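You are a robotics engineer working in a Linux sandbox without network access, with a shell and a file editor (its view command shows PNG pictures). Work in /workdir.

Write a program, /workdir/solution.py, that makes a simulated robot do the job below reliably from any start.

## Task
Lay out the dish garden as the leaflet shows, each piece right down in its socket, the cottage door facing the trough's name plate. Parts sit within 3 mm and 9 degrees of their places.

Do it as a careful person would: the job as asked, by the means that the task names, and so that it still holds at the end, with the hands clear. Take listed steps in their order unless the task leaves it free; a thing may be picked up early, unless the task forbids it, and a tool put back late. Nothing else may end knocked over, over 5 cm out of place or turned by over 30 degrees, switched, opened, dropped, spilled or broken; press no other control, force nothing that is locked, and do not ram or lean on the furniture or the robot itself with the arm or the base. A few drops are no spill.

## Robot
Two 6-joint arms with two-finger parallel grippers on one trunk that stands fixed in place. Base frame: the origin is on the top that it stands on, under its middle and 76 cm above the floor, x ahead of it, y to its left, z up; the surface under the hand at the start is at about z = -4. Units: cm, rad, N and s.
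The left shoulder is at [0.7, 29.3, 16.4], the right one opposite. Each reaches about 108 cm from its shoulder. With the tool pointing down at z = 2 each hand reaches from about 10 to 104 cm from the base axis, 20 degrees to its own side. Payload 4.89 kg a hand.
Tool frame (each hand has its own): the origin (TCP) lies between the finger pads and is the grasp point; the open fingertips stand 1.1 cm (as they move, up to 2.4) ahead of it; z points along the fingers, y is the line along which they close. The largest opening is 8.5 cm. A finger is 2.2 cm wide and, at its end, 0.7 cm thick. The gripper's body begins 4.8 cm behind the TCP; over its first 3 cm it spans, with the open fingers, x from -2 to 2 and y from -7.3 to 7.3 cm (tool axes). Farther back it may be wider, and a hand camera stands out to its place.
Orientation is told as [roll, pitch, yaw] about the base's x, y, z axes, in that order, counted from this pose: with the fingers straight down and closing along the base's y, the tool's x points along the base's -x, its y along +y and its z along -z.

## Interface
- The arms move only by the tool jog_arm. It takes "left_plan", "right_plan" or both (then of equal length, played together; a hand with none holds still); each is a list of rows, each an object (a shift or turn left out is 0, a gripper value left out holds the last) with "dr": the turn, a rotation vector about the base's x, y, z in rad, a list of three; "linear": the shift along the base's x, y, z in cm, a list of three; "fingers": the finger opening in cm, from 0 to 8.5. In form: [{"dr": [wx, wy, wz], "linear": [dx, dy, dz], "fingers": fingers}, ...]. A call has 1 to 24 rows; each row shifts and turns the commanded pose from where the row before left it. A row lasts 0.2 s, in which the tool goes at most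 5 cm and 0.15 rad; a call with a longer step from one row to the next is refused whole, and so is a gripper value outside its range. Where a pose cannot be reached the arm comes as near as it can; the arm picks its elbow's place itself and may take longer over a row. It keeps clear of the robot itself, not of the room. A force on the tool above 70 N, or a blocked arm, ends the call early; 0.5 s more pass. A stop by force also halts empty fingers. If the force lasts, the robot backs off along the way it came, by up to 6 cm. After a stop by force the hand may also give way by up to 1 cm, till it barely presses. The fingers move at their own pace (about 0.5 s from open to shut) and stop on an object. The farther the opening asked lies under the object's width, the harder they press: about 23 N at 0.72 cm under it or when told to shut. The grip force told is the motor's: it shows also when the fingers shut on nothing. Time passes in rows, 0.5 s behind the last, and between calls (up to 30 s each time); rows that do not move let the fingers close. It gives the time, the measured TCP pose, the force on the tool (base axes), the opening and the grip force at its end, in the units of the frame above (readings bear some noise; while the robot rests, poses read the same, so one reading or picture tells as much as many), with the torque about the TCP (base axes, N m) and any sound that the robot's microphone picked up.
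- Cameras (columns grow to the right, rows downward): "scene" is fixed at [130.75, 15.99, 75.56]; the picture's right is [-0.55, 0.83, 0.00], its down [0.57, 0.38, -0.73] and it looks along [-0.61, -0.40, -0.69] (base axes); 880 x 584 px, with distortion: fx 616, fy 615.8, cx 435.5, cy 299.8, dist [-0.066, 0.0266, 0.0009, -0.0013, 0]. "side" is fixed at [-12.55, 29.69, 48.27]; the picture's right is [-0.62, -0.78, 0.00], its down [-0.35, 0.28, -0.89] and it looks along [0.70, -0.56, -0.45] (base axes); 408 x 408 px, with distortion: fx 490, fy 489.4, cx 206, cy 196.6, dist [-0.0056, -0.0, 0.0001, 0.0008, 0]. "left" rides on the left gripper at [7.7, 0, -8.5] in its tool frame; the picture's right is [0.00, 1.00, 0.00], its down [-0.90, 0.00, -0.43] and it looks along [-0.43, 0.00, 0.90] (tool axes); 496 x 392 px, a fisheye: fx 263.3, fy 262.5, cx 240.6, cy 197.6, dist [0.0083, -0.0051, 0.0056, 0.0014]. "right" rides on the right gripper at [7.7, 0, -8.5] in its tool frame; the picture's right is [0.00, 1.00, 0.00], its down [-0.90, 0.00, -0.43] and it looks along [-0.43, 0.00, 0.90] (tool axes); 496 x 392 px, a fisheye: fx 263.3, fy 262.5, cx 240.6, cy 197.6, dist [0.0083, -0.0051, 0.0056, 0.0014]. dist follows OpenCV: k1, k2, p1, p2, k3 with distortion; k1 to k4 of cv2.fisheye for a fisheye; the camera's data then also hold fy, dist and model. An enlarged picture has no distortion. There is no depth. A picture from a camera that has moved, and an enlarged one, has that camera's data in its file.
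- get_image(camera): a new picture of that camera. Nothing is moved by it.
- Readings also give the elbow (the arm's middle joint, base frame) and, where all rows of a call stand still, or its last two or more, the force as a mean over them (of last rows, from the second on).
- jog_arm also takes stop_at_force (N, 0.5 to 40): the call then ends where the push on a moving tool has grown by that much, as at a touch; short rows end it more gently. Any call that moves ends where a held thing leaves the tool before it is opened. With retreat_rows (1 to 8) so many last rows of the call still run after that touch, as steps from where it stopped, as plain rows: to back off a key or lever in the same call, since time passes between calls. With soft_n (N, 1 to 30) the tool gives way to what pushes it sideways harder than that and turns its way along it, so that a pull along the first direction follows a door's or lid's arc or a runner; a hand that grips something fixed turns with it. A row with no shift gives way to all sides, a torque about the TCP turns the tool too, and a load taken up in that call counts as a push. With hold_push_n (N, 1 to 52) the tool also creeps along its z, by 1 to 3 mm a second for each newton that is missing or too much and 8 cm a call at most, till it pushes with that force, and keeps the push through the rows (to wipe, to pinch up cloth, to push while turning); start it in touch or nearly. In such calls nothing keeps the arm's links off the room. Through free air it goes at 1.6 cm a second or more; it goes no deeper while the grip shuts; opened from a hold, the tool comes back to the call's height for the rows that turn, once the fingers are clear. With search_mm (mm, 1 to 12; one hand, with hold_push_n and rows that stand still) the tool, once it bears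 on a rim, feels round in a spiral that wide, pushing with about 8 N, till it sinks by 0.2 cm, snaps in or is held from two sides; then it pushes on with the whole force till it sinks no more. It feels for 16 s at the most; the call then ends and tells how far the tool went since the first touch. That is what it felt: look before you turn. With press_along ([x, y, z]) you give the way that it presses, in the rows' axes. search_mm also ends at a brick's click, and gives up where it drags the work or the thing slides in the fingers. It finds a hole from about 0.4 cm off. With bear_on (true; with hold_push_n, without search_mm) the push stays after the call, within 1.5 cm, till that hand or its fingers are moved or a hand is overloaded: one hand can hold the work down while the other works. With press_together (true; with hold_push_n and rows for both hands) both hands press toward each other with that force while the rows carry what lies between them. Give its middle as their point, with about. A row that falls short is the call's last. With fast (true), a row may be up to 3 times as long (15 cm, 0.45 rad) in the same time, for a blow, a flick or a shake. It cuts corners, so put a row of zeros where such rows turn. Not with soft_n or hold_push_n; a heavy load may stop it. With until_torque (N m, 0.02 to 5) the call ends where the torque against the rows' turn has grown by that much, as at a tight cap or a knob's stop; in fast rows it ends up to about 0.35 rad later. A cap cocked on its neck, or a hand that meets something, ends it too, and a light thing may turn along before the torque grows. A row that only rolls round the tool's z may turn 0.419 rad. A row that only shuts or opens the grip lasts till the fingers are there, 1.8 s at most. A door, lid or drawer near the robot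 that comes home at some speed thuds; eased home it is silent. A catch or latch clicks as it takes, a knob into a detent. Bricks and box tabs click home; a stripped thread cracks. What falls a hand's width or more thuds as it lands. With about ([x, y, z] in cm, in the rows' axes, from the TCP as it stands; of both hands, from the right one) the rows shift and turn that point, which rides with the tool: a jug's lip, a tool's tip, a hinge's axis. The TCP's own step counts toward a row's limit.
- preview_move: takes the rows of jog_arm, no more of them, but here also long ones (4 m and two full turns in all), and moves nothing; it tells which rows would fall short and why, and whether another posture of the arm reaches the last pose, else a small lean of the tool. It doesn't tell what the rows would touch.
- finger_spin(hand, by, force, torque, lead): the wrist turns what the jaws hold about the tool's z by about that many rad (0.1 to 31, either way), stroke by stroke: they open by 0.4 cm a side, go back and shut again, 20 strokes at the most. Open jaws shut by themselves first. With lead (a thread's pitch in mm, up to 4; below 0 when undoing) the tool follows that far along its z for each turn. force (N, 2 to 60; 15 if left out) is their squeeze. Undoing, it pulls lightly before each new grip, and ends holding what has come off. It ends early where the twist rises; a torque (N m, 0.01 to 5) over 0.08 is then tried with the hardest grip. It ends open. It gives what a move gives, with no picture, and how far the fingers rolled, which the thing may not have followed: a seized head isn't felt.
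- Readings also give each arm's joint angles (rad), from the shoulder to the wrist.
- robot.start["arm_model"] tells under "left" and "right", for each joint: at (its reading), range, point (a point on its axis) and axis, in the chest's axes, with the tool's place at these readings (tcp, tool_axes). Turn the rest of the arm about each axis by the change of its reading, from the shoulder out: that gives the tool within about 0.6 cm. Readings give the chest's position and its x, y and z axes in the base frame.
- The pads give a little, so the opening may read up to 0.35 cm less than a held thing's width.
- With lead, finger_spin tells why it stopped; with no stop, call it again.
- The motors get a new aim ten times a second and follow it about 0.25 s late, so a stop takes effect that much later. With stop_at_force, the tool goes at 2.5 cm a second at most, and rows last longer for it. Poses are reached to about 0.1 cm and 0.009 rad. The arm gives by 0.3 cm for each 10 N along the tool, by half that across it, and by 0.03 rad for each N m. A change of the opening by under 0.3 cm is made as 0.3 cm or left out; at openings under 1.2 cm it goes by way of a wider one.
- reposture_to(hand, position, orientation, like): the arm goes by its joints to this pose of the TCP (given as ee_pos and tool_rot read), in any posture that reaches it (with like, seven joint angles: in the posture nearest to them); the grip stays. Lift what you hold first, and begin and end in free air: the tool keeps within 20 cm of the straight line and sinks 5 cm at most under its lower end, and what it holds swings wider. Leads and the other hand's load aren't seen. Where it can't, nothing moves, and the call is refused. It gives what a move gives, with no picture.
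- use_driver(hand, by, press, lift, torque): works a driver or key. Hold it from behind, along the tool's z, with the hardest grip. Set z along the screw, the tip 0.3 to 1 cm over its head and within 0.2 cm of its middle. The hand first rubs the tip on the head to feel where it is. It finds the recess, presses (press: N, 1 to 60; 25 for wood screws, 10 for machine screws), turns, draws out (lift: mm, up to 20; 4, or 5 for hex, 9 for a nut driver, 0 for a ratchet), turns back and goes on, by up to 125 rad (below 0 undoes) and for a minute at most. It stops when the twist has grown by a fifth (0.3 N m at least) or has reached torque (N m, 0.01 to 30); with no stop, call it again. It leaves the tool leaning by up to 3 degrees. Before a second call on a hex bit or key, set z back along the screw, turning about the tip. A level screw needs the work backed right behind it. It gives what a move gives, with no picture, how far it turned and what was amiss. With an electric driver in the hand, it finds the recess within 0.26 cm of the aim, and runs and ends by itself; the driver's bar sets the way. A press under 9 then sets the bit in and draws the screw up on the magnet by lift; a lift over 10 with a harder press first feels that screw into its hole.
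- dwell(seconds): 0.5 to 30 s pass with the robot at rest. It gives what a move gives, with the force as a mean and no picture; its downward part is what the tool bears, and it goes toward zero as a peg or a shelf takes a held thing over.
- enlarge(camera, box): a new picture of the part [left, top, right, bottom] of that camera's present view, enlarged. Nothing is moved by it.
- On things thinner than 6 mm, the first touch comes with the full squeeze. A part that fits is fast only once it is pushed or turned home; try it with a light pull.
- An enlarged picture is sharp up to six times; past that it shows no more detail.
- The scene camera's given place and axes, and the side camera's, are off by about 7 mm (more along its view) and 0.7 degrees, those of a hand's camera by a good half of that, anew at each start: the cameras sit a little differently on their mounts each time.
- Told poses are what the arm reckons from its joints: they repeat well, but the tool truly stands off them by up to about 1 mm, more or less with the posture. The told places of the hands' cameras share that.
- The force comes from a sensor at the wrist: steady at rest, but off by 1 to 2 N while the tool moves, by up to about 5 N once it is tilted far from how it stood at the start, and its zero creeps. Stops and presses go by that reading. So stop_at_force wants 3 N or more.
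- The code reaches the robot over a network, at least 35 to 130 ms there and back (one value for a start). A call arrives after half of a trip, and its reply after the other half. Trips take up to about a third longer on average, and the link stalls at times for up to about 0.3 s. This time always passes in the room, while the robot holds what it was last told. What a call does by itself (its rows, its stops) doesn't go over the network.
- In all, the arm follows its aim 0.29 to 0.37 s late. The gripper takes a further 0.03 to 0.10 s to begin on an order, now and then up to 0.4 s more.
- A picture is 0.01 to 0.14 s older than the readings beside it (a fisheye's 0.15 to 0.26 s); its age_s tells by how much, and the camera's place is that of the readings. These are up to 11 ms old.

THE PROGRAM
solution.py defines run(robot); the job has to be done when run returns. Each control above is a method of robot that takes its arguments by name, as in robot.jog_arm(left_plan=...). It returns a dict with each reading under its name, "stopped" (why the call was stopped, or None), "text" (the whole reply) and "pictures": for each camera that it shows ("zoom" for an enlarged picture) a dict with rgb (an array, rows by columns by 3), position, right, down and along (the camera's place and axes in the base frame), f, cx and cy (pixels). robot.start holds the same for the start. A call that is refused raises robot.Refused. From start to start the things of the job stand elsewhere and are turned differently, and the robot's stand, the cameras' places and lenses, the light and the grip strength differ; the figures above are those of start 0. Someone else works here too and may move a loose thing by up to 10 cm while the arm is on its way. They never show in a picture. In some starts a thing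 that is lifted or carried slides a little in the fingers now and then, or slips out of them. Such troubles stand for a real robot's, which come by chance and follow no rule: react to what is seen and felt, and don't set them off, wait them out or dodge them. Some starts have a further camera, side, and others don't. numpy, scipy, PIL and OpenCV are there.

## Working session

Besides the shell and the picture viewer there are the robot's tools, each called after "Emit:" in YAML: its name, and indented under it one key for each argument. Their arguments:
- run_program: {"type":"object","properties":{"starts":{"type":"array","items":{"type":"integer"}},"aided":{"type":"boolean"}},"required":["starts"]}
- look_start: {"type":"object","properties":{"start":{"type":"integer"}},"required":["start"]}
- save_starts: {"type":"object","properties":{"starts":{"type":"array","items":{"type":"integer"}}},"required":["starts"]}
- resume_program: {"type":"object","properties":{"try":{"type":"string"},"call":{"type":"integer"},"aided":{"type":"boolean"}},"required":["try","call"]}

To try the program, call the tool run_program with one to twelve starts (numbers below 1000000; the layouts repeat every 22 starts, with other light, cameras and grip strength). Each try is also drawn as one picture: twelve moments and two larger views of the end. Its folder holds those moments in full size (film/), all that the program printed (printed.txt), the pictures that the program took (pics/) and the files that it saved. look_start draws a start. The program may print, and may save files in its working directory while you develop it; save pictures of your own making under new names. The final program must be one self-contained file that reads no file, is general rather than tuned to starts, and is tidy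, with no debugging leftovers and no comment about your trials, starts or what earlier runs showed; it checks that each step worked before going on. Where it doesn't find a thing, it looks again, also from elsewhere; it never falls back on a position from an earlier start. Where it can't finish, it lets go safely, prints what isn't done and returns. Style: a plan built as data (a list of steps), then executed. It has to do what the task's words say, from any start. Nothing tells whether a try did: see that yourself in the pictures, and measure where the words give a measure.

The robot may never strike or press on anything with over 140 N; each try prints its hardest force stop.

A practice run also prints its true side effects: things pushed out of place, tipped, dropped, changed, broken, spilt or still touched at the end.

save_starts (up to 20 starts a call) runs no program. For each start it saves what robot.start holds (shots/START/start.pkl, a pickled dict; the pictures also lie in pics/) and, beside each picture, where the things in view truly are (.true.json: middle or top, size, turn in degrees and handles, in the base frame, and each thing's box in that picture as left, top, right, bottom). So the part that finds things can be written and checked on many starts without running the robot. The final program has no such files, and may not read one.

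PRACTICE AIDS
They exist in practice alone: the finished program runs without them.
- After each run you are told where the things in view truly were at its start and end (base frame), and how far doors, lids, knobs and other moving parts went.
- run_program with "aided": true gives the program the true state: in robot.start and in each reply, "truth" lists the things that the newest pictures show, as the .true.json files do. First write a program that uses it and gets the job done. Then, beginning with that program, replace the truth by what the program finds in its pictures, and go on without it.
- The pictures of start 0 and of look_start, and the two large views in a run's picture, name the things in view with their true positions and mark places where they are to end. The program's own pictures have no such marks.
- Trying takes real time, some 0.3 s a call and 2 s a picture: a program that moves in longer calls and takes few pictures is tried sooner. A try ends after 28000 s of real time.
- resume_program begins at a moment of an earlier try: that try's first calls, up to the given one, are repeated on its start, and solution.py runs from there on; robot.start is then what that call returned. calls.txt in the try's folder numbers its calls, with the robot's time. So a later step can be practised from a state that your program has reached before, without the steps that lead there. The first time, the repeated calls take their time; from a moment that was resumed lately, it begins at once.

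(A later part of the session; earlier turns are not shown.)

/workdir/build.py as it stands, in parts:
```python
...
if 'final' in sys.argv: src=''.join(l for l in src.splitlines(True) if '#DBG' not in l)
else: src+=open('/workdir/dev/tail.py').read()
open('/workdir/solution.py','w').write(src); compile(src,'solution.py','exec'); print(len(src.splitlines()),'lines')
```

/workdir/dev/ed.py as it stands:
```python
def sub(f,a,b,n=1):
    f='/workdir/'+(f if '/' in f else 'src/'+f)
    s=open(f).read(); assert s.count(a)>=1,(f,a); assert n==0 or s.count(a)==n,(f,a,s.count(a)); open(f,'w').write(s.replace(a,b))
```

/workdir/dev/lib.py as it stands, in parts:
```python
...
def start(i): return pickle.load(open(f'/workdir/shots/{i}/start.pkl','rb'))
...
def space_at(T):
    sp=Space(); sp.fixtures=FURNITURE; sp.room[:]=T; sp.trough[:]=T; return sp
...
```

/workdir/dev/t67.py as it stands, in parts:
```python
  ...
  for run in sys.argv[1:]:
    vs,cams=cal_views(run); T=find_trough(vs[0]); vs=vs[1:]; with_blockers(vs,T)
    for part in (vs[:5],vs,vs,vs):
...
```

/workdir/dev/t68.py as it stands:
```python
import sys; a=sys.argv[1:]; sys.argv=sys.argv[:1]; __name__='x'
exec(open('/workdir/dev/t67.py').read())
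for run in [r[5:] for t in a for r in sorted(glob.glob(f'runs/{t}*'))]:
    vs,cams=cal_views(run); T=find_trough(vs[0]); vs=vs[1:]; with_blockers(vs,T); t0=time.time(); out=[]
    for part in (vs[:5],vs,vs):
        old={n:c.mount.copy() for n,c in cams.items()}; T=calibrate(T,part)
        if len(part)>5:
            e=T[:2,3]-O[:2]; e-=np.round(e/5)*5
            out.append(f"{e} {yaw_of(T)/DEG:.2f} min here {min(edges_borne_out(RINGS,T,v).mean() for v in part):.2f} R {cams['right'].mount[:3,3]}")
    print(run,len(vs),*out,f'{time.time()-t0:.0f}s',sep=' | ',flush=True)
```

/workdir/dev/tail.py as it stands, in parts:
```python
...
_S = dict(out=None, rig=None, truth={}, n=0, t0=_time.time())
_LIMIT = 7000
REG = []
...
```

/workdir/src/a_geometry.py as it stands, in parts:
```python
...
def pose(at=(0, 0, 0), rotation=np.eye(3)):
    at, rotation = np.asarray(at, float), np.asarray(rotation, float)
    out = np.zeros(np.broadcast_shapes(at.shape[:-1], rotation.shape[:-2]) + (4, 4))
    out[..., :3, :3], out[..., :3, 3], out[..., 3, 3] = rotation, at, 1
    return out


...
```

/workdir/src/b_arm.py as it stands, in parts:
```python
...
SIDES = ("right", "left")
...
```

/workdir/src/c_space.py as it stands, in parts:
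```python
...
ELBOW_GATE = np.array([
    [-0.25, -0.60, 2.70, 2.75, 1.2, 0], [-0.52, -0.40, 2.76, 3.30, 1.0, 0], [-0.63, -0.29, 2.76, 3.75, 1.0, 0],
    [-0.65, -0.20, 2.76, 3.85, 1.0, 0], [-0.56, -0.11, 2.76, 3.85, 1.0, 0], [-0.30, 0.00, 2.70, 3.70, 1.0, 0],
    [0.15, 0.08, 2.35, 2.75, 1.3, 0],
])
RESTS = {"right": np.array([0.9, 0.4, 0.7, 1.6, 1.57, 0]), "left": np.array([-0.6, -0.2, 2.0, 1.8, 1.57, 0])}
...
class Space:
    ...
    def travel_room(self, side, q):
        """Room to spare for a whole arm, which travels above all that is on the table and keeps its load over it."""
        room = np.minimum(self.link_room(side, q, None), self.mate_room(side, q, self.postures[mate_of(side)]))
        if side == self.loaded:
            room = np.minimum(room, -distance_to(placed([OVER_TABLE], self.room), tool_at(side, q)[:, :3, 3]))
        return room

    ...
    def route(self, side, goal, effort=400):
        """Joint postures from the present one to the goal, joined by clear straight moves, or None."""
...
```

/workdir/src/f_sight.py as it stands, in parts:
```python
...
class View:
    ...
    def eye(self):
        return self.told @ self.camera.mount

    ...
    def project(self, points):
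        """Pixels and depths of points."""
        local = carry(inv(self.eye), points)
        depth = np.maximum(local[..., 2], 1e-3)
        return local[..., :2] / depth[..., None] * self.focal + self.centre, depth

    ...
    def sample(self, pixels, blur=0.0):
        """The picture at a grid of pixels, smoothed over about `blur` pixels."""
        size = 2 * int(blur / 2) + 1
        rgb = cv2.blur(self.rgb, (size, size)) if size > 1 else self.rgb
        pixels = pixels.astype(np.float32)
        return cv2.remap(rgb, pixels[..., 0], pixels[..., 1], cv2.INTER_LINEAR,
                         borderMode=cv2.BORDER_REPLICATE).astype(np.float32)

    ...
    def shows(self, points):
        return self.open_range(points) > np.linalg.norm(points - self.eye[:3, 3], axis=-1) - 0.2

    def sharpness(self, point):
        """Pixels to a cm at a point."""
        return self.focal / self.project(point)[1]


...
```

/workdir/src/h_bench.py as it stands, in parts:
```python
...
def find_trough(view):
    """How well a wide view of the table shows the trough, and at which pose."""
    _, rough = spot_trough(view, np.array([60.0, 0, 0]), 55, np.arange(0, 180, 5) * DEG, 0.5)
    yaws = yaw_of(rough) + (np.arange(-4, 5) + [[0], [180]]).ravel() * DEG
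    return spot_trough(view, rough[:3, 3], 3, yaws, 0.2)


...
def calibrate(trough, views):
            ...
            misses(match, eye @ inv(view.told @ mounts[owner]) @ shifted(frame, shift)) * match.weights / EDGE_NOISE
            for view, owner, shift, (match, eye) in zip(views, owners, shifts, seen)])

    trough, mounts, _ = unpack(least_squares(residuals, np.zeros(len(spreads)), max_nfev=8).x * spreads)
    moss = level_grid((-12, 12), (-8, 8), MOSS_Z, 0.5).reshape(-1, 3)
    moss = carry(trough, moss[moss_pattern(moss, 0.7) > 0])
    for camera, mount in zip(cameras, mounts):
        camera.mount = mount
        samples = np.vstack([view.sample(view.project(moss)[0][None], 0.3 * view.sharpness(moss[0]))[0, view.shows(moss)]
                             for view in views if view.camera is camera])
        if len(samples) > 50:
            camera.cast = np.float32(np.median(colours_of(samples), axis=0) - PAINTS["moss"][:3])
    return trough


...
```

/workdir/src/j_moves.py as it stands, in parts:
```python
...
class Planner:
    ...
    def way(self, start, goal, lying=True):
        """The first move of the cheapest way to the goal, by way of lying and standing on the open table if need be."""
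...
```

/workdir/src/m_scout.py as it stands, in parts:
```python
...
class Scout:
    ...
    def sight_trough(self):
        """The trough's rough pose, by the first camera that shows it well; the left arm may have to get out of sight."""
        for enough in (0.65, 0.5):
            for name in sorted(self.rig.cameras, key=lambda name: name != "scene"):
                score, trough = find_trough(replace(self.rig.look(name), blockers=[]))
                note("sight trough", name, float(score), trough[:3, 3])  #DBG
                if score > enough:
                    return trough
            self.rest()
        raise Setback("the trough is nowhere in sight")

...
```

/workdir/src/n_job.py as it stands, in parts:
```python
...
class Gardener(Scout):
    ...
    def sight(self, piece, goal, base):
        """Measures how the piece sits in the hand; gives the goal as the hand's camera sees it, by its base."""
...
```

```bash
cd /workdir; cat > /tmp/e.py <<'E'
exec(open('/workdir/dev/ed.py').read())
sub('h_bench.py','''        samples = np.vstack([view.sample(view.project(moss)[0][None], 0.3 * view.sharpness(moss[0]))[0, view.shows(moss)]
                             for view in views if view.camera is camera])
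''','''        samples = np.vstack([view.sample(view.project(moss)[0][None], 0.3 * view.sharpness(trough[:3, 3]))
                             [0, view.shows(moss)] for view in views if view.camera is camera])
''')
sub('m_scout.py','''"""The trough's rough pose, by the first camera that shows it well; the left arm may have to get out of sight."""''','''"""The trough's rough pose, by the first camera that shows it well; the left arm may have to make way."""''')
sub('dev/t67.py','T=find_trough(vs[0])','T=find_trough(vs[0])[1]')
sub('dev/t68.py','T=find_trough(vs[0])','T=find_trough(vs[0])[1]')
sub('dev/tail.py','_LIMIT = 7000','_LIMIT = 5000')
E
python /tmp/e.py
cat > dev/t84.py <<'E'
exec(open('/workdir/dev/lib.py').read())
ST={0:(0,0),2:(0,0),6:(0,0),9:(0,0),11:(0,0),14:(0,0),19:(0,0),8:(-5,0),17:(-5,0)}
seen=set()
for n in list(range(40))+list(range(200,280)):
    st=start(n); tr=pose(O+[*ST.get(n%22,(-5,-5)),0]); sp=space_at(tr)
    sp.postures={s:np.delete(st[s+'_joint angles'],2) for s in SIDES}
    key=(tuple(tr[:2,3]),tuple(sp.postures['left'].round(2)),tuple(sp.postures['right'].round(2)))
    if key in seen: continue
    seen.add(key); out=[n,tr[:2,3],sp.postures['left'],sp.postures['right']]
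    q=np.linspace(sp.postures['left'],RESTS['left'],30); out+=['left direct %.1f'%sp.travel_room('left',q).min()]
    blind=copy(sp); blind.fixtures={}; blind.room=np.eye(4); p=blind.route('left',RESTS['left']); out+=[len(p)]
    sp.postures['left']=RESTS['left']; lift=sp.postures['right'][1]
    for first in np.argsort(np.abs(ELBOW_GATE[:, 1] - lift)) if lift < -0.08 else ():
        if path := sp.route("right", ELBOW_GATE[first], effort=30):
            path=path+list(ELBOW_GATE[first+1:]); q=np.vstack([np.linspace(a,b,20) for a,b in zip(path,path[1:])]); r=sp.travel_room('right',q)
            out+=['gate',first,len(path),'room %.2f start %.2f'%(r.min(),r[0])]; break
    else: out+=['no gate']
    print(*out,flush=True)
E
python dev/t84.py | cut -c1-200; echo OLD; SRC=/workdir/snap/src_09 python dev/t84.py | sed 's/.*left direct//' | head -30
```

```text
0 [ 79.8  -19.27] [0.39 0.24 1.34 1.58 1.57 0.39] [ 0.09 -0.65  2.21  1.56  1.57  0.09] left direct 4.2 2 gate 0 8 room -0.88 start -0.21
1 [ 74.8  -24.27] [0.49 0.35 1.23 1.58 1.57 0.49] [-0.32 -0.41  2.18  1.76  1.57 -0.32] left direct 5.1 2 gate 1 7 room -0.63 start -0.63
2 [ 79.8  -19.27] [0.59 0.26 1.53 1.78 1.57 0.59] [ 0.11 -0.62  2.09  1.47  1.57  0.1 ] left direct 1.4 2 gate 0 8 room -0.88 start -0.23
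3 [ 74.8  -24.27] [0.64 0.3  1.45 1.75 1.57 0.64] [-0.35 -0.43  2.2   1.77  1.57 -0.35] left direct 5.1 2 gate 1 7 room -0.08 start -0.08
4 [ 74.8  -24.27] [0.35 0.19 1.41 1.6  1.57 0.35] [-0.11 -0.2   2.13  1.93  1.57 -0.11] left direct 5.1 2 gate 3 5 room -0.55 start -0.55
5 [ 74.8  -24.27] [0.62 0.3  1.54 1.84 1.57 0.62] [-0.09 -0.81  2.13  1.32  1.57 -0.09] left direct 5.1 2 gate 0 8 room 1.09 start 1.62
6 [ 79.8  -19.27] [0.3  0.38 1.34 1.72 1.57 0.3 ] [-0.21 -0.04  2.    1.95  1.57 -0.21] left direct 5.1 2 no gate
7 [ 74.8  -24.27] [0.43 0.3  1.46 1.76 1.57 0.43] [-0.39 -0.76  2.25  1.5   1.57 -0.39] left direct 5.1 2 gate 0 8 room -2.05 start -2.05
8 [ 74.8  -19.27] [0.51 0.38 1.21 1.59 1.57 0.52] [-0.05 -0.78  2.15  1.38  1.57 -0.05] left direct 5.1 2 gate 0 9 room -0.13 start -0.01
9 [ 79.8  -19.27] [0.34 0.21 1.64 1.86 1.57 0.34] [-0.22  0.01  1.95  1.96  1.57 -0.22] left direct 5.0 2 no gate
10 [ 74.8  -24.27] [0.55 0.19 1.51 1.71 1.57 0.55] [-0.14 -0.54  2.2   1.66  1.57 -0.14] left direct 5.1 2 gate 0 8 room -1.41 start -1.41
11 [ 79.8  -19.27] [0.41 0.26 1.39 1.65 1.57 0.41] [-0.09 -0.5   2.14  1.65  1.57 -0.09] left direct 4.0 2 gate 1 8 room -1.40 start -1.40
12 [ 74.8  -24.27] [0.61 0.25 1.42 1.67 1.57 0.61] [ 0.01 -0.72  2.08  1.36  1.57  0.  ] left direct 5.1 2 gate 0 8 room 1.06 start 2.20
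13 [ 74.8  -24.27] [0.55 0.2  1.56 1.76 1.57 0.55] [ 0.13 -0.6   2.21  1.61  1.57  0.13] left direct 5.1 2 gate 0 8 room -0.79 start -0.79
14 [ 79.8  -19.27] [0.48 0.34 1.22 1.56 1.57 0.48] [-0.27 -0.38  2.11  1.73  1.57 -0.27] left direct 2.9 2 gate 1 7 room -2.56 start -2.56
15 [ 74.8  -24.27] [0.32 0.41 1.2  1.61 1.57 0.32] [-0.36 -0.17  2.05  1.88  1.57 -0.36] left direct 5.1 2 gate 3 5 room -2.18 start -2.18
16 [ 74.8  -24.27] [0.49 0.38 1.42 1.81 1.57 0.49] [-0.33 -0.4   2.26  1.87  1.57 -0.34] left direct 5.1 2 gate 1 7 room 1.09 start 2.49
17 [ 74.8  -19.27] [0.45 0.32 1.4  1.72 1.57 0.45] [ 0.06 -0.68  2.13  1.45  1.57  0.05] left direct 5.1 2 gate 0 8 room -0.13 start 0.33
18 [ 74.8  -24.27] [0.72 0.14 1.5  1.64 1.57 0.72] [-0.53 -0.57  2.23  1.66  1.57 -0.53] left direct 4.7 2 gate 0 8 room -1.78 start -1.78
19 [ 79.8  -19.27] [0.35 0.29 1.36 1.65 1.57 0.35] [ 0.04 -0.7   2.19  1.48  1.57  0.04] left direct 4.8 2 gate 0 8 room -0.88 start -0.83
20 [ 74.8  -24.27] [0.48 0.34 1.26 1.61 1.57 0.48] [ 0.04 -0.68  2.06  1.38  1.57  0.04] left direct 5.1 2 gate 0 9 room 0.12 start 0.72
21 [ 74.8  -24.27] [0.36 0.47 1.3  1.77 1.57 0.37] [-0.22 -0.3   2.2   1.9   1.57 -0.22] left direct 5.1 2 gate 2 6 room 0.79 start 0.79
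22 [ 79.8  -19.27] [0.36 0.45 1.26 1.72 1.57 0.36] [-0.06 -0.46  2.2   1.74  1.57 -0.06] left direct 4.7 2 gate 1 7 room -0.88 start 0.11
23 [ 74.8  -24.27] [0.57 0.22 1.49 1.71 1.57 0.57] [-0.35 -0.03  1.98  1.96  1.57 -0.35] left direct 5.1 2 no gate
24 [ 79.8  -19.27] [0.44 0.5  1.22 1.72 1.57 0.44] [ 0.11 -0.61  2.08  1.46  1.57  0.11] left direct 3.5 2 gate 0 8 room -0.88 start -0.45
25 [ 74.8  -24.27] [0.63 0.28 1.39 1.67 1.57 0.63] [-0.37 -0.45  2.18  1.73  1.57 -0.36] left direct 5.1 2 gate 1 7 room -1.52 start -1.52
26 [ 74.8  -24.27] [0.45 0.31 1.32 1.63 1.57 0.45] [-0.11 -0.22  2.09  1.87  1.57 -0.11] left direct 5.1 2 gate 3 5 room -1.85 start -1.85
27 [ 74.8  -24.27] [0.65 0.32 1.43 1.75 1.57 0.65] [-0.21 -0.92  2.22  1.3   1.57 -0.21] left direct 5.1 2 gate 0 8 room -0.11 start -0.11
28 [ 79.8  -19.27] [0.38 0.48 1.26 1.74 1.57 0.38] [ 0.12 -0.61  2.15  1.54  1.57  0.12] left direct 4.4 2 gate 0 8 room -0.88 start -0.02
29 [ 74.8  -24.27] [0.59 0.24 1.45 1.69 1.57 0.59] [ 0.04 -0.69  2.17  1.48  1.57  0.04] left direct 5.1 2 gate 0 8 room 0.82 start 0.82
30 [ 74.8  -19.27] [0.43 0.28 1.34 1.62 1.57 0.43] [-0.45 -0.51  2.24  1.73  1.57 -0.45] left direct 5.1 2 gate 0 8 room -0.23 start -0.23
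31 [ 79.8  -19.27] [0.32 0.16 1.46 1.62 1.57 0.32] [ 0.17 -0.55  2.13  1.58  1.57  0.17] left direct 5.1 2 gate 0 8 room -0.88 start -0.50
32 [ 74.8  -24.27] [0.54 0.41 1.19 1.59 1.57 0.54] [-0.29 -0.36  2.24  1.88  1.57 -0.29] left direct 5.1 2 gate 1 7 room 1.09 start 1.92
33 [ 79.8  -19.27] [0.45 0.32 1.43 1.74 1.57 0.45] [ 0.09 -0.65  2.18  1.53  1.57  0.09] left direct 3.4 2 gate 0 8 room -0.88 start -0.21
34 [ 74.8  -24.27] [0.57 0.23 1.54 1.76 1.57 0.57] [ 0.01 -0.73  2.19  1.46  1.57  0.01] left direct 5.1 2 gate 0 8 room 1.09 start 2.02
35 [ 74.8  -24.27] [0.6  0.26 1.52 1.78 1.57 0.6 ] [-0.27 -0.66  2.19  1.53  1.57 -0.27] left direct 5.1 2 gate 0 8 room -0.65 start -0.65
36 [ 79.8  -19.27] [0.44 0.3  1.32 1.62 1.57 0.44] [ 0.06 -0.68  2.19  1.51  1.57  0.06] left direct 3.5 2 gate 0 8 room -0.88 start -0.53
37 [ 74.8  -24.27] [0.46 0.35 1.46 1.81 1.57 0.46] [ 0.01 -0.4   2.15  1.75  1.57  0.01] left direct 5.1 2 gate 1 7 room -1.70 start -1.70
38 [ 74.8  -24.27] [0.49 0.38 1.42 1.8  1.57 0.49] [ 0.03 -0.7   2.12  1.42  1.57  0.03] left direct 5.1 2 gate 0 8 room 0.86 start 1.31
39 [ 74.8  -19.27] [0.37 0.21 1.38 1.59 1.57 0.37] [-0.25 -0.06  2.01  1.95  1.57 -0.25] left direct 5.1 2 no gate
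200 [ 79.8  -19.27] [0.61 0.28 1.54 1.81 1.57 0.61] [-0.1  -0.84  2.26  1.42  1.57 -0.1 ] left direct 1.2 2 gate 0 8 room -2.64 start -2.64
201 [ 74.8  -24.27] [0.44 0.3  1.31 1.6  1.57 0.44] [-0.08 -0.8   2.15  1.34  1.57 -0.08] left direct 5.1 2 gate 0 8 room 1.09 start 1.66
202 [ 74.8  -24.27] [0.38 0.22 1.37 1.59 1.57 0.38] [-0.07 -0.16  2.1   1.94  1.57 -0.07] left direct 5.1 2 gate 3 5 room -0.91 start -0.91
203 [ 74.8  -24.27] [0.58 0.24 1.55 1.79 1.57 0.58] [-0.16 -0.88  2.22  1.33  1.57 -0.16] left direct 5.1 2 gate 0 8 room 0.37 start 0.37
204 [ 79.8  -19.27] [0.42 0.28 1.34 1.62 1.57 0.43] [ 0.12 -0.61  2.11  1.51  1.57  0.12] left direct 3.7 2 gate 0 8 room -0.88 start -0.06
205 [ 74.8  -24.27] [0.56 0.21 1.54 1.74 1.57 0.56] [ 0.06 -0.68  2.22  1.54  1.57  0.06] left direct 5.1 2 gate 0 8 room 0.91 start 0.91
206 [ 74.8  -19.27] [0.7  0.12 1.52 1.64 1.57 0.7 ] [-0.18 -0.59  2.21  1.62  1.57 -0.18] left direct 5.0 2 gate 0 8 room -2.50 start -2.50
207 [ 79.8  -19.27] [0.44 0.3  1.28 1.58 1.57 0.44] [-0.22 -0.05  2.    1.95  1.57 -0.22] left direct 3.4 2 no gate
208 [ 74.8  -24.27] [0.32 0.41 1.35 1.77 1.57 0.32] [ 0.01 -0.73  2.13  1.41  1.57  0.01] left direct 5.1 2 gate 0 8 room 1.09 start 2.15
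209 [ 79.8  -19.27] [0.34 0.18 1.44 1.62 1.57 0.34] [ 0.1  -0.62  2.04  1.41  1.57  0.1 ] left direct 5.0 2 gate 0 8 room -0.93 start -0.93
210 [ 74.8  -24.27] [0.46 0.32 1.29 1.61 1.57 0.46] [-0.43 -0.22  2.09  1.87  1.57 -0.43] left direct 5.1 2 gate 3 6 room -1.08 start -1.08
211 [ 74.8  -24.27] [0.56 0.21 1.53 1.75 1.57 0.56] [-0.31 -0.41  2.15  1.74  1.57 -0.31] left direct 5.1 2 gate 1 7 room -1.65 start -1.65
212 [ 79.8  -19.27] [0.39 0.24 1.41 1.64 1.57 0.39] [-0.35 -0.44  2.16  1.71  1.57 -0.35] left direct 4.3 2 gate 1 7 room -2.11 start -2.11
213 [ 74.8  -24.27] [0.33 0.42 1.34 1.76 1.57 0.33] [-0.22 -0.33  2.12  1.8   1.57 -0.22] left direct 5.1 2 gate 2 6 room -1.60 start -1.60
214 [ 74.8  -24.27] [0.57 0.21 1.46 1.67 1.57 0.57] [ 0.02 -0.7   2.06  1.36  1.57  0.02] left direct 5.1 2 gate 0 8 room 0.53 start 1.65
215 [ 74.8  -19.27] [0.3  0.33 1.49 1.82 1.57 0.3 ] [-0.15 -0.55  2.21  1.66  1.57 -0.14] left direct 5.1 2 gate 0 8 room -1.58 start -1.58
216 [ 74.8  -24.27] [0.72 0.14 1.49 1.64 1.57 0.72] [ 0.01 -0.71  2.1   1.39  1.57  0.01] left direct 4.7 2 gate 0 8 room 1.09 start 1.88
217 [ 79.8  -19.27] [0.3  0.38 1.31 1.69 1.57 0.3 ] [ 0.07 -0.67  2.16  1.49  1.57  0.07] left direct 5.1 2 gate 0 8 room -0.88 start -0.31
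218 [ 74.8  -24.27] [0.58 0.24 1.52 1.76 1.57 0.58] [-0.11 -0.85  2.25  1.4   1.57 -0.11] left direct 5.1 2 gate 0 8 room 0.65 start 0.65
219 [ 74.8  -24.27] [0.53 0.17 1.56 1.73 1.57 0.53] [-0.03 -0.43  2.17  1.74  1.57 -0.03] left direct 5.1 2 gate 1 7 room -1.07 start -1.07
220 [ 79.8  -19.27] [0.37 0.21 1.4  1.61 1.57 0.37] [-0.35 -0.44  2.17  1.73  1.57 -0.35] left direct 4.5 2 gate 1 7 room -1.43 start -1.43
221 [ 74.8  -24.27] [0.48 0.36 1.4  1.75 1.57 0.48] [ 0.06 -0.68  2.18  1.5   1.57  0.06] left direct 5.1 2 gate 0 8 room 0.51 start 0.51
222 [ 79.8  -19.27] [0.56 0.44 1.12 1.56 1.57 0.56] [ 0.01 -0.73  2.19  1.46  1.57  0.01] left direct 1.8 2 gate 0 8 room -1.17 start -1.17
223 [ 74.8  -24.27] [0.62 0.28 1.44 1.72 1.57 0.62] [ 0.06 -0.68  2.22  1.54  1.57  0.06] left direct 5.1 2 gate 0 8 room 0.93 start 0.93
224 [ 74.8  -24.27] [0.29 0.38 1.36 1.75 1.57 0.29] [-0.16 -0.27  2.11  1.84  1.57 -0.16] left direct 5.1 2 gate 2 6 room -1.43 start -1.43
225 [ 74.8  -24.27] [0.5  0.39 1.41 1.8  1.57 0.5 ] [-0.07 -0.78  2.1   1.32  1.57 -0.07] left direct 5.1 2 gate 0 8 room 1.09 start 2.05
226 [ 79.8  -19.27] [0.35 0.22 1.6  1.82 1.57 0.35] [-0.2  -0.06  1.94  1.88  1.57 -0.2 ] left direct 4.9 2 no gate
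227 [ 74.8  -24.27] [0.44 0.29 1.32 1.61 1.57 0.44] [-0.25 -0.32  2.22  1.9   1.57 -0.25] left direct 5.1 2 gate 2 6 room 1.09 start 1.12
228 [ 74.8  -19.27] [0.49 0.35 1.26 1.61 1.57 0.49] [-0.3  -0.69  2.24  1.55  1.57 -0.3 ] left direct 5.1 2 gate 0 8 room -3.06 start -3.06
229 [ 79.8  -19.27] [0.25 0.19 1.5  1.69 1.57 0.25] [-0.18 -0.03  1.98  1.96  1.57 -0.18] left direct 5.1 2 no gate
230 [ 74.8  -24.27] [0.43 0.29 1.45 1.75 1.57 0.43] [-0.18 -0.29  2.12  1.83  1.57 -0.18] left direct 5.1 2 gate 2 6 room -1.50 start -1.50
231 [ 79.8  -19.27] [0.34 0.21 1.63 1.84 1.57 0.34] [-0.2  -0.04  1.99  1.96  1.57 -0.2 ] left direct 5.0 2 no gate
232 [ 74.8  -24.27] [0.64 0.29 1.37 1.66 1.57 0.63] [-0.3  -0.69  2.24  1.55  1.57 -0.3 ] left direct 5.1 2 gate 0 8 room -0.74 start -0.74
233 [ 74.8  -24.27] [0.6  0.25 1.47 1.73 1.57 0.6 ] [-0.23 -0.3   2.21  1.9   1.57 -0.23] left direct 5.1 2 gate 2 6 room 0.84 start 0.84
234 [ 79.8  -19.27] [0.35 0.46 1.32 1.78 1.57 0.35] [-0.09 -0.5   2.13  1.62  1.57 -0.09] left direct 4.8 2 gate 0 8 room -1.72 start -1.72
235 [ 74.8  -24.27] [0.45 0.33 1.45 1.78 1.57 0.45] [-0.33 -0.39  2.26  1.87  1.57 -0.33] left direct 5.1 2 gate 1 7 room 1.09 start 2.44
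236 [ 74.8  -24.27] [0.51 0.37 1.23 1.6  1.57 0.51] [-0.35 -0.24  2.16  1.92  1.57 -0.35] left direct 5.1 2 gate 3 5 room 0.55 start 0.55
237 [ 74.8  -19.27] [0.43 0.31 1.49 1.8  1.57 0.43] [-0.09 -0.47  2.3   1.83  1.57 -0.09] left direct 5.1 2 gate 1 7 room -0.13 start -0.03
238 [ 74.8  -24.27] [0.64 0.29 1.42 1.72 1.57 0.64] [ 0.06 -0.68  2.19  1.51  1.57  0.05] left direct 5.1 2 gate 0 8 room 0.67 start 0.67
239 [ 79.8  -19.27] [0.39 0.24 1.35 1.59 1.57 0.39] [ 0.15 -0.57  2.1   1.53  1.57  0.15] left direct 4.2 2 gate 0 8 room -0.88 start -0.59
240 [ 74.8  -24.27] [0.63 0.29 1.45 1.74 1.57 0.63] [-0.01 -0.73  2.07  1.34  1.57 -0.01] left direct 5.1 2 gate 0 8 room 1.09 start 2.65
241 [ 74.8  -24.27] [0.37 0.48 1.26 1.75 1.57 0.38] [-0.37  0.    1.95  1.96  1.57 -0.37] left direct 5.1 2 no gate
242 [ 79.8  -19.27] [0.34 0.19 1.48 1.66 1.57 0.34] [-0.23 -0.06  2.01  1.95  1.57 -0.23] left direct 5.0 2 no gate
243 [ 74.8  -24.27] [0.39 0.24 1.35 1.59 1.57 0.39] [-0.18 -0.58  2.22  1.64  1.57 -0.18] left direct 5.1 2 gate 0 8 room -0.62 start -0.62
244 [ 79.8  -19.27] [0.61 0.26 1.41 1.67 1.57 0.61] [-0.09 -0.5   2.17  1.67  1.57 -0.09] left direct 1.1 2 gate 0 8 room -1.02 start -1.02
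245 [ 74.8  -24.27] [0.5  0.36 1.2  1.57 1.57 0.5 ] [-0.12 -0.86  2.25  1.39  1.57 -0.12] left direct 5.1 2 gate 0 8 room 0.55 start 0.55
246 [ 74.8  -24.27] [0.44 0.29 1.31 1.6  1.57 0.44] [-0.18 -0.27  2.18  1.92  1.57 -0.18] left direct 5.1 2 gate 2 6 room 0.58 start 0.58
247 [ 74.8  -24.27] [0.52 0.4  1.18 1.58 1.57 0.53] [ 0.05 -0.68  2.13  1.45  1.57  0.05] left direct 5.1 2 gate 0 8 room 0.24 start 0.41
248 [ 79.8  -19.27] [0.45 0.3  1.31 1.62 1.57 0.45] [-0.21  0.06  1.89  1.95  1.57 -0.21] left direct 3.4 2 no gate
249 [ 74.8  -24.27] [0.58 0.23 1.49 1.73 1.57 0.58] [-0.06 -0.78  2.1   1.32  1.57 -0.06] left direct 5.1 2 gate 0 8 room 1.09 start 2.21
250 [ 74.8  -19.27] [0.54 0.18 1.52 1.7  1.57 0.54] [-0.07 -0.78  2.09  1.31  1.57 -0.07] left direct 5.1 2 gate 0 9 room -0.27 start -0.27
251 [ 79.8  -19.27] [0.3  0.14 1.51 1.65 1.57 0.3 ] [ 0.1  -0.63  2.14  1.51  1.57  0.1 ] left direct 5.1 2 gate 0 8 room -0.88 start -0.11
252 [ 74.8  -24.27] [0.35 0.44 1.26 1.7  1.57 0.35] [-0.31 -0.69  2.13  1.45  1.57 -0.31] left direct 5.1 2 gate 0 9 room -1.42 start -1.42
253 [ 79.8  -19.27] [0.42 0.27 1.36 1.63 1.57 0.42] [-0.24 -0.07  2.02  1.95  1.57 -0.24] left direct 3.8 2 no gate
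254 [ 74.8  -24.27] [0.61 0.28 1.5  1.78 1.57 0.61] [-0.38 -0.3   2.2   1.9   1.57 -0.37] left direct 5.1 2 gate 2 6 room 1.09 start 1.26
255 [ 74.8  -24.27] [0.68 0.09 1.52 1.61 1.57 0.68] [ 0.03 -0.7   2.12  1.42  1.57  0.03] left direct 5.1 2 gate 0 8 room 0.81 start 1.24
256 [ 79.8  -19.27] [0.49 0.38 1.44 1.82 1.57 0.49] [-0.17 -0.57  2.2   1.63  1.57 -0.17] left direct 2.8 2 gate 0 8 room -2.35 start -2.35
257 [ 74.8  -24.27] [0.48 0.36 1.39 1.75 1.57 0.48] [-0.26 -0.08  2.03  1.95  1.57 -0.26] left direct 5.1 2 gate 4 4 room -2.31 start -2.31
258 [ 74.8  -24.27] [0.46 0.33 1.38 1.71 1.57 0.46] [-0.3  -0.39  2.2   1.8   1.57 -0.31] left direct 5.1 2 gate 1 7 room 0.17 start 0.17
259 [ 74.8  -19.27] [0.53 0.16 1.52 1.68 1.57 0.53] [-0.13 -0.22  2.15  1.93  1.57 -0.13] left direct 5.1 2 gate 3 6 room -0.78 start -0.78
260 [ 74.8  -24.27] [0.72 0.14 1.49 1.62 1.57 0.72] [-0.3  -0.68  2.17  1.49  1.57 -0.3 ] left direct 4.8 2 gate 0 8 room -1.21 start -1.21
261 [ 79.8  -19.27] [0.47 0.33 1.24 1.57 1.57 0.47] [ 0.16 -0.56  2.08  1.52  1.57  0.16] left direct 3.0 2 gate 0 8 room -0.99 start -0.99
262 [ 74.8  -24.27] [0.73 0.15 1.46 1.61 1.57 0.73] [-0.33 -0.71  2.2   1.49  1.57 -0.33] left direct 4.6 2 gate 0 8 room -1.72 start -1.72
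263 [ 74.8  -24.27] [0.59 0.26 1.54 1.79 1.57 0.59] [-0.35 -0.08  2.03  1.95  1.57 -0.35] left direct 5.1 2 gate 4 4 room -2.17 start -2.17
264 [ 79.8  -19.27] [0.53 0.16 1.55 1.71 1.57 0.53] [ 0.07 -0.65  2.04  1.39  1.57  0.07] left direct 2.3 2 gate 0 8 room -0.88 start -0.62
265 [ 74.8  -24.27] [0.28 0.41 1.33 1.74 1.57 0.28] [-0.15 -0.24  2.16  1.93  1.57 -0.15] left direct 5.1 2 gate 3 5 room 0.10 start 0.10
266 [ 79.8  -19.27] [0.56 0.21 1.55 1.76 1.57 0.56] [ 0.1  -0.62  2.13  1.5   1.57  0.1 ] left direct 1.8 2 gate 0 8 room -0.88 start -0.08
267 [ 74.8  -24.27] [0.55 0.21 1.57 1.78 1.57 0.55] [-0.09 -0.81  2.11  1.31  1.57 -0.09] left direct 5.1 2 gate 0 8 room 1.09 start 1.68
268 [ 74.8  -24.27] [0.31 0.4  1.29 1.7  1.57 0.32] [-0.14 -0.22  2.15  1.93  1.57 -0.14] left direct 5.1 2 gate 3 5 room -0.15 start -0.15
269 [ 74.8  -24.27] [0.65 0.31 1.38 1.69 1.57 0.65] [-0.07 -0.79  2.13  1.34  1.57 -0.07] left direct 5.1 2 gate 0 8 room 1.09 start 1.87
270 [ 79.8  -19.27] [0.4  0.25 1.36 1.61 1.57 0.4 ] [-0.14 -0.01  1.9   1.89  1.57 -0.14] left direct 4.1 2 no gate
271 [ 74.8  -24.27] [0.58 0.25 1.58 1.83 1.57 0.58] [-0.24 -0.63  2.21  1.58  1.57 -0.24] left direct 5.1 2 gate 0 8 room 0.07 start 0.07
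272 [ 74.8  -19.27] [0.47 0.33 1.25 1.57 1.57 0.47] [-0.02 -0.77  2.23  1.46  1.57 -0.02] left direct 5.1 2 gate 0 8 room -0.13 start 0.53
273 [ 79.8  -19.27] [0.52 0.15 1.54 1.7  1.57 0.52] [ 0.14 -0.58  2.09  1.51  1.57  0.14] left direct 2.3 2 gate 0 8 room -0.88 start -0.59
274 [ 74.8  -24.27] [0.47 0.33 1.23 1.56 1.57 0.47] [-0.26 -0.36  2.13  1.77  1.57 -0.26] left direct 5.1 2 gate 1 7 room -1.89 start -1.89
275 [ 79.8  -19.27] [0.37 0.22 1.41 1.63 1.57 0.37] [ 0.14 -0.58  2.1   1.52  1.57  0.14] left direct 4.5 2 gate 0 8 room -0.88 start -0.46
276 [ 74.8  -24.27] [0.58 0.25 1.58 1.83 1.57 0.58] [-0.57 -0.6   2.22  1.62  1.57 -0.57] left direct 5.1 2 gate 0 8 room -2.56 start -2.56
277 [ 74.8  -24.27] [0.43 0.28 1.34 1.62 1.57 0.43] [-0.38 -0.14  2.08  1.94  1.57 -0.38] left direct 5.1 2 gate 4 4 room -1.04 start -1.04
278 [ 79.8  -19.27] [0.52 0.16 1.56 1.72 1.57 0.52] [ 0.17 -0.54  2.2   1.66  1.57  0.17] left direct 2.3 2 gate 0 8 room -0.88 start -0.04
279 [ 74.8  -24.27] [0.56 0.21 1.52 1.73 1.57 0.56] [-0.42 -0.12  2.    1.89  1.57 -0.42] left direct 5.1 2 gate 4 4 room -2.66 start -2.66
OLD
 4.2 2 gate 0 8 room -0.21 start -0.21
 5.1 2 gate 1 7 room -0.63 start -0.63
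 1.4 2 gate 0 8 room -0.23 start -0.23
 5.1 2 gate 1 7 room -0.08 start -0.08
 5.1 2 gate 3 5 room -0.55 start -0.55
 5.1 2 gate 0 8 room 1.62 start 1.62
 5.1 2 no gate
 5.1 2 gate 0 8 room -2.05 start -2.05
 5.1 2 gate 0 9 room -0.13 start -0.01
 5.0 2 no gate
 5.1 2 gate 0 8 room -1.41 start -1.41
 4.0 2 gate 1 8 room -1.40 start -1.40
 5.1 2 gate 0 8 room 1.06 start 2.20
 5.1 2 gate 0 8 room -0.79 start -0.79
 2.9 2 gate 1 7 room -2.56 start -2.56
 5.1 2 gate 3 5 room -2.18 start -2.18
 5.1 2 gate 1 7 room 2.18 start 2.49
 5.1 2 gate 0 8 room -0.13 start 0.33
 4.7 2 gate 0 8 room -1.78 start -1.78
 4.8 2 gate 0 8 room -0.83 start -0.83
 5.1 2 gate 0 9 room 0.12 start 0.72
 5.1 2 gate 2 6 room 1.07 start 1.07
 4.7 2 gate 1 7 room -0.13 start 0.25
 5.1 2 no gate
 3.5 2 gate 0 8 room -0.45 start -0.45
 5.1 2 gate 1 7 room -1.52 start -1.52
 5.1 2 gate 3 5 room -1.85 start -1.85
 5.1 2 gate 0 8 room -0.11 start -0.11
 4.4 2 gate 0 8 room -0.13 start -0.02
 5.1 2 gate 0 8 room 0.82 start 0.82
```

```bash
cd /workdir; (timeout 570 python dev/t36.py 0 1 2 3 4 5 6 7 8 9 10 > /tmp/a.txt 2>&1 & timeout 570 python dev/t36.py 11 12 13 14 15 16 17 18 19 20 21 > /tmp/b.txt 2>&1; wait); cat /tmp/a.txt /tmp/b.txt | cut -c1-150
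```

```text
0 fern          [ 23. -21.] t85 r w2.4 c8.2 29/20 stage 90 room -0.7  carry n3 len 59/56 top 11 7+0s
0 cottage       [-31. -13.] t0 r w3.6 c1.9 10/10  room 1.0  carry n4 len 93/41 top 12 2+1s
0 chimney       [-44.  -4.] t0 r w1.4 c3.1 20/20  room 1.0  carry n4 len 95/51 top 14 2+1s
0 red toadstool [-57.  -5.] t163 r w2.5 c6.6 53/20 stage 90 room 1.1  carry n3 len 52/52 top 10 8+0s
0 fence         [-39.   2.] t0 r w0.4 c2.2 0/0  room 1.0  carry n4 len 76/50 top 14 2+1s
0 firebox       [ 14. -19.] t90 r w2.3 c8.4 25/20 stage 90 room 1.4  carry n3 len 55/50 top 15 7+0s
0 cpu 66 detours 15
1 cottage       [-38. -20.] t0 l w3.6 c4.1 10/10 stage 0 room 0.4  carry n3 len 54/51 top 11 10+1s
1 beehive       [30.  7.] t0 r w2.6 c3.9 40/40  room -0.5  carry n3 len 41/40 top 11 1+0s
1 firebox       [24. -1.] t0 r w2.3 c1.3 30/30  room 2.3  carry n3 len 35/34 top 9 5+1s
1 lantern roof  [-18.  15.] t0 l w3.4 c2.0 10/10  room 5.1  carry n2 len 12/12 top 10 6+1s
1 cpu 49 detours 10
2 cottage       [-31. -13.] t0 r w3.6 c1.8 10/10  room 1.0  carry n4 len 93/41 top 12 3+2s
2 cottage roof  [-39. -13.] t0 r w5.4 c2.2 20/20  room 1.0  carry n4 len 81/49 top 12 3+2s
2 chimney       [-41. -18.] t0 r w1.4 c2.8 30/30  room 1.1  carry n4 len 84/50 top 14 4+3s
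2 beehive       [ 26. -17.] t0 r w2.6 c3.2 40/40  room -0.0  carry n4 len 42/39 top 14 1+0s
2 fence         [-39.   2.] t0 r w0.4 c2.2 0/0  room 1.0  carry n4 len 76/50 top 14 2+1s
2 cpu 51 detours 12
3 cottage       [-31. -13.] t0 r w4.6 c2.3 20/20  room 1.1  carry n4 len 81/41 top 12 2+1s
3 chimney       [-51. -20.] t0 r w1.4 c3.3 30/30  room 1.3  carry n3 len 96/60 top 18 2+2s
3 firebox       [-5. 13.] t0 l w2.3 c0.8 0/0  room 5.1  carry n2 len 8/8 top 8 8+0s
3 lantern roof  [-40. -18.] t0 l w3.4 c2.0 10/10  room 0.2  carry n2 len 39/39 top 10 6+0s
3 cpu 44 detours 9
4 echeveria     [-16.  13.] t0 l w2.4 c1.4 20/20  room 4.2  carry n3 len 20/19 top 10 7+3s
4 cottage       [-38. -21.] t0 r w4.6 c3.2 0/0  room 1.1  carry n4 len 119/49 top 15 2+1s
4 lantern roof  [-51.  18.] t23 l w3.4 c1.3 3/20  room 2.4  carry n2 len 43/43 top 9 6+0s
4 cpu 53 detours 8
5 echeveria     [-41. -20.] t0 l w2.4 c1.8 10/10  room 1.3  carry n2 len 34/34 top 9 5+1s
5 cottage       [-31. -13.] t0 r w4.6 c2.2 20/20  room 1.1  carry n4 len 81/41 top 12 1+1s
5 yellow toadst [-53.  -9.] t0 l w2.5 c1.1 30/30  room 1.7  carry n2 len 50/49 top 9 6+2s
5 cpu 59 detours 12
6 nerve plant   [ 12. -20.] t0 r w2.4 c7.8 20/20 stage 0 room -0.1  carry n3 len 51/50 top 10 3+2s
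6 cottage roof  [-41. -18.] t0 r w5.4 c4.2 30/30  room -0.7  carry n4 len 103/51 top 12 9+1s
6 fence         [-39.   2.] t0 r w0.4 c2.2 0/0  room 1.0  carry n4 len 76/50 top 14 1+1s
6    NONE firebox [ 29.5  -14.83  -2.8 ] 0 29s
6 cpu 73 detours 11
7 cottage       [-31. -13.] t0 r w4.6 c2.2 20/20  room 1.1  carry n4 len 81/41 top 12 1+1s
7 cottage roof  [-38. -18.] t9 r w5.4 c3.6 12/10  room 1.1  carry n4 len 96/50 top 15 1+1s
7 chimney       [-46. -22.] t0 r w1.4 c4.1 20/20  room 1.1  carry n3 len 108/56 top 18 12+1s
7 cpu 45 detours 7
8 beehive       [ 13. -21.] t106 r w2.6 c7.9 27/40 stage 90 room 0.4  carry n4 len 59/52 top 13 6+2s
8 yellow toadst [-19.  10.] t0 l w2.5 c0.5 20/20  room 5.1  carry n2 len 14/14 top 9 6+0s
8 firebox       [17. 18.] t90 r w2.3 c5.2 20/20 stage 90 room 3.8  carry n3 len 32/31 top 9 6+1s
8 cpu 52 detours 11
9 cottage       [-31. -13.] t0 r w3.6 c1.8 10/10  room 1.0  carry n4 len 93/41 top 12 1+1s
9 fence         [-39.   2.] t0 r w0.4 c2.1 0/0  room 1.0  carry n4 len 76/50 top 14 1+1s
9 cpu 32 detours 13
10 nerve plant   [31. -3.] t87 r w2.4 c5.3 23/20 stage 90 room 2.2  carry n3 len 54/51 top 11 7+2s
10 cottage       [-39. -21.] t0 r w3.6 c2.7 0/0  room 1.1  carry n4 len 119/51 top 15 2+1s
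10 cottage roof  [-32. -11.] t0 r w5.4 c2.5 10/10  room 1.1  carry n4 len 88/41 top 11 2+1s
11 nerve plant   [ 23. -20.] t87 r w2.4 c1.5 40/40 fetch 87 room 0.2  carry n4 len 58/56 top 11 10+0s
11    NONE fern [29.39  6.73 -2.81] 86 22s
11 cottage       [-31. -13.] t0 r w3.6 c1.9 10/10  room 1.0  carry n4 len 93/41 top 12 3+2s
11 yellow toadst [-47. -20.] t0 r w2.5 c1.7 40/40  room 1.1  carry n3 len 58/48 top 9 8+3s
11 fence         [-39.   2.] t0 r w0.4 c2.2 0/0  room 1.0  carry n4 len 76/50 top 14 1+1s
11 cpu 90 detours 12
12 cottage       [-41. -21.] t0 r w3.6 c2.8 10/10  room 1.1  carry n4 len 96/52 top 15 1+1s
12 cpu 46 detours 9
13 cottage       [-31. -13.] t0 r w4.6 c2.2 20/20  room 1.1  carry n4 len 81/41 top 12 1+1s
13 bridge        [-55. -18.] t0 l w2.4 c2.0 40/40  room -0.1  carry n4 len 57/54 top 14 0+0s
13 lantern roof  [-47. -18.] t0 l w3.4 c3.1 30/30  room 0.3  carry n3 len 44/43 top 10 6+1s
13 cpu 44 detours 10
14 fern          [ 16. -21.] t0 r w2.4 c1.5 30/30  room -0.0  carry n3 len 22/21 top 11 1+0s
14 cottage       [-40. -20.] t90 r w3.6 c1.9 30/30 fetch 90 room 1.0  carry n3 len 67/51 top 12 22+1s
14 beehive       [ 7. 23.] t106 r w2.6 c9.2 46/60 stage 0 room -0.5  carry n4 len 41/34 top 14 4+0s
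14 fence         [-39.   2.] t0 r w0.4 c2.2 0/0  room 1.0  carry n4 len 76/50 top 14 1+1s
14 cpu 71 detours 17
15 nerve plant   [ 22. -20.] t87 r w2.4 c6.8 22/70 stage 0 room -0.4  carry n4 len 56/55 top 11 3+1s
15 cottage       [-31. -13.] t0 r w4.6 c2.2 20/20  room 1.1  carry n4 len 81/41 top 12 1+1s
15 cottage roof  [-39. -21.] t0 r w5.4 c3.1 0/0  room 1.1  carry n4 len 109/51 top 14 3+4s
15 chimney       [-49. -19.] t0 r w1.4 c3.2 30/30  room 1.1  carry n4 len 82/58 top 16 2+1s
15 yellow toadst [-17.  13.] t0 l w2.5 c0.5 20/20  room 5.1  carry n2 len 12/12 top 9 7+0s
15 firebox       [ 16. -18.] t35 r w2.3 c4.9 25/10 stage 0 room 0.1  carry n3 len 54/51 top 14 5+1s
15 lantern roof  [-45. -22.] t0 l w3.4 c2.5 10/10  room 0.3  carry n2 len 45/44 top 10 6+2s
15 cpu 69 detours 12
16 cottage       [-39. -21.] t0 r w3.6 c3.0 0/0  room 1.1  carry n4 len 119/51 top 15 2+1s
16 chimney       [-27.  -5.] t0 r w1.4 c3.1 10/10  room 1.1  carry n4 len 90/35 top 13 2+1s
16 bridge        [-51.  -9.] t51 l w6.2 c7.2 23/20 stage 90 room -0.6  carry n3 len 53/51 top 13 5+1s
16 cpu 46 detours 13
17 cottage roof  [-42. -18.] t9 l w4.4 c4.4 41/50  room 3.0  carry n4 len 53/50 top 13 13+0s
17 yellow toadst [-38.   6.] t0 l w2.5 c0.7 20/20  room 5.0  carry n2 len 32/32 top 10 6+0s
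17 firebox       [-3. 13.] t0 l w2.3 c0.8 0/0  room 5.1  carry n2 len 11/11 top 8 7+0s
17 cpu 58 detours 9
18 cottage       [-40. -21.] t0 r w4.6 c2.5 10/10  room 1.1  carry n4 len 91/51 top 14 1+1s
18 beehive       [ 28. -20.] t0 r w2.6 c3.0 40/40  room 0.5  carry n4 len 46/43 top 14 9+0s
18 lantern post  [-57.  14.] t107 l w2.4 c5.9 57/50 stage 0 room 1.8  carry n3 len 47/45 top 10 4+0s
18 lantern roof  [-48. -21.] t0 l w3.4 c2.7 20/20  room 1.0  carry n2 len 47/47 top 10 7+1s
18 cpu 52 detours 10
19 fern          [ 26. -20.] t0 r w2.4 c3.5 50/50  room -0.6  carry n4 len 27/27 top 10 7+0s
19 cottage       [-40. -21.] t0 r w4.6 c3.2 10/10  room 0.2  carry n4 len 97/50 top 13 1+1s
19 cottage roof  [-48. -21.] t0 r w5.4 c4.4 50/50  room 1.0  carry n3 len 72/59 top 12 10+1s
19 chimney       [-27. -11.] t0 r w1.4 c2.6 0/0  room 1.3  carry n4 len 105/35 top 13 3+2s
19 fence         [-39.   2.] t0 r w0.4 c2.2 0/0  room 1.0  carry n4 len 76/50 top 14 1+1s
19 lantern post  [-43.  20.] t107 l w2.4 c4.7 3/20 stage 90 room 0.8  carry n3 len 30/29 top 9 8+0s
19 firebox       [29. -9.] t0 r w2.3 c2.8 33/32 fetch 0 room -0.1  carry n3 len 54/53 top 11 15+0s
19 cpu 71 detours 13
20 cottage       [-39. -18.] t0 r w3.6 c2.7 0/0  room 1.1  carry n4 len 116/50 top 15 1+1s
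20 beehive       [-4. 23.] t106 r w2.6 c5.7 6/10 stage 90 room 3.5  carry n3 len 10/9 top 10 5+0s
```

```bash
cd /workdir; (timeout 570 python dev/t65.py 0 1 2 3 4 5 6 7 8 9 10 > /tmp/a.txt 2>&1 & timeout 570 python dev/t65.py 11 12 13 14 15 16 17 18 19 20 21 > /tmp/b.txt 2>&1; wait); cat /tmp/a.txt /tmp/b.txt | grep "now\|Error" | cut -c1-190; tail -qn1 /tmp/a.txt /tmp/b.txt | cut -c1-60
```

```text
0 fern         [ 23. -21.] t85 d99 later stage c8.5 room -0.7 | now right stage c4.8 {'furn': 0.0, 'ground': 11.7, 'things': 0.0} tilt 29 9s
1 beehive      [30.  7.] t0 d104 later seat c4.0 room -0.5 | now right stage c0.9 {'furn': 9.6, 'ground': 8.0, 'things': 9.6} tilt 30 13s
2 beehive      [ 26. -17.] t0 d101 later seat c3.4 room -0.0 | now right stage c1.9 {'furn': 0.5, 'ground': 7.2, 'things': 0.5} tilt 40 4s
6 firebox      [ 30. -15.] t0 d105 later None cinf room -9.0 | now right fetch c7.2 {'furn': -0.6, 'ground': 0.5, 'things': -0.6} tilt 50 43s
11 nerve plant  [ 23. -20.] t87 d99 later fetch c1.6 room 0.2 | now right fetch c1.6 {'furn': 0.9, 'ground': 8.1, 'things': 0.9} tilt 40 12s
11 fern         [29.  7.] t86 d109 later None cinf room -9.0 | now None None cinf 37s
14 fern         [ 16. -21.] t0 d92 later seat c1.7 room -0.0 | now right stage c1.7 {'furn': 0.6, 'ground': 13.7, 'things': 0.6} tilt 30 7s
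14 beehive      [ 7. 23.] t106 d92 later stage c9.3 room -0.5 | now right stage c0.6 {'furn': 4.1, 'ground': 10.2, 'things': 4.1} tilt 26 4s
15 nerve plant  [ 22. -20.] t87 d93 later stage c7.0 room -0.4 | now right stage c3.0 {'furn': 0.3, 'ground': 13.8, 'things': 0.3} tilt 22 3s
19 fern         [ 26. -20.] t0 d101 later seat c3.6 room -0.6 | now right fetch c5.6 {'furn': 0.1, 'ground': 6.6, 'things': 0.1} tilt 42 24s
19 firebox      [29. -9.] t0 d105 later fetch c2.8 room -0.1 | now right stage c3.6 {'furn': 0.4, 'ground': 4.8, 'things': 0.4} tilt 40 24s
10 firebox      [ 20. -20.] t0 d91 later seat c1.4 room 2.4 
21 firebox      [ 21. -17.] t0 d92 later seat c1.3 room 3.0 
```

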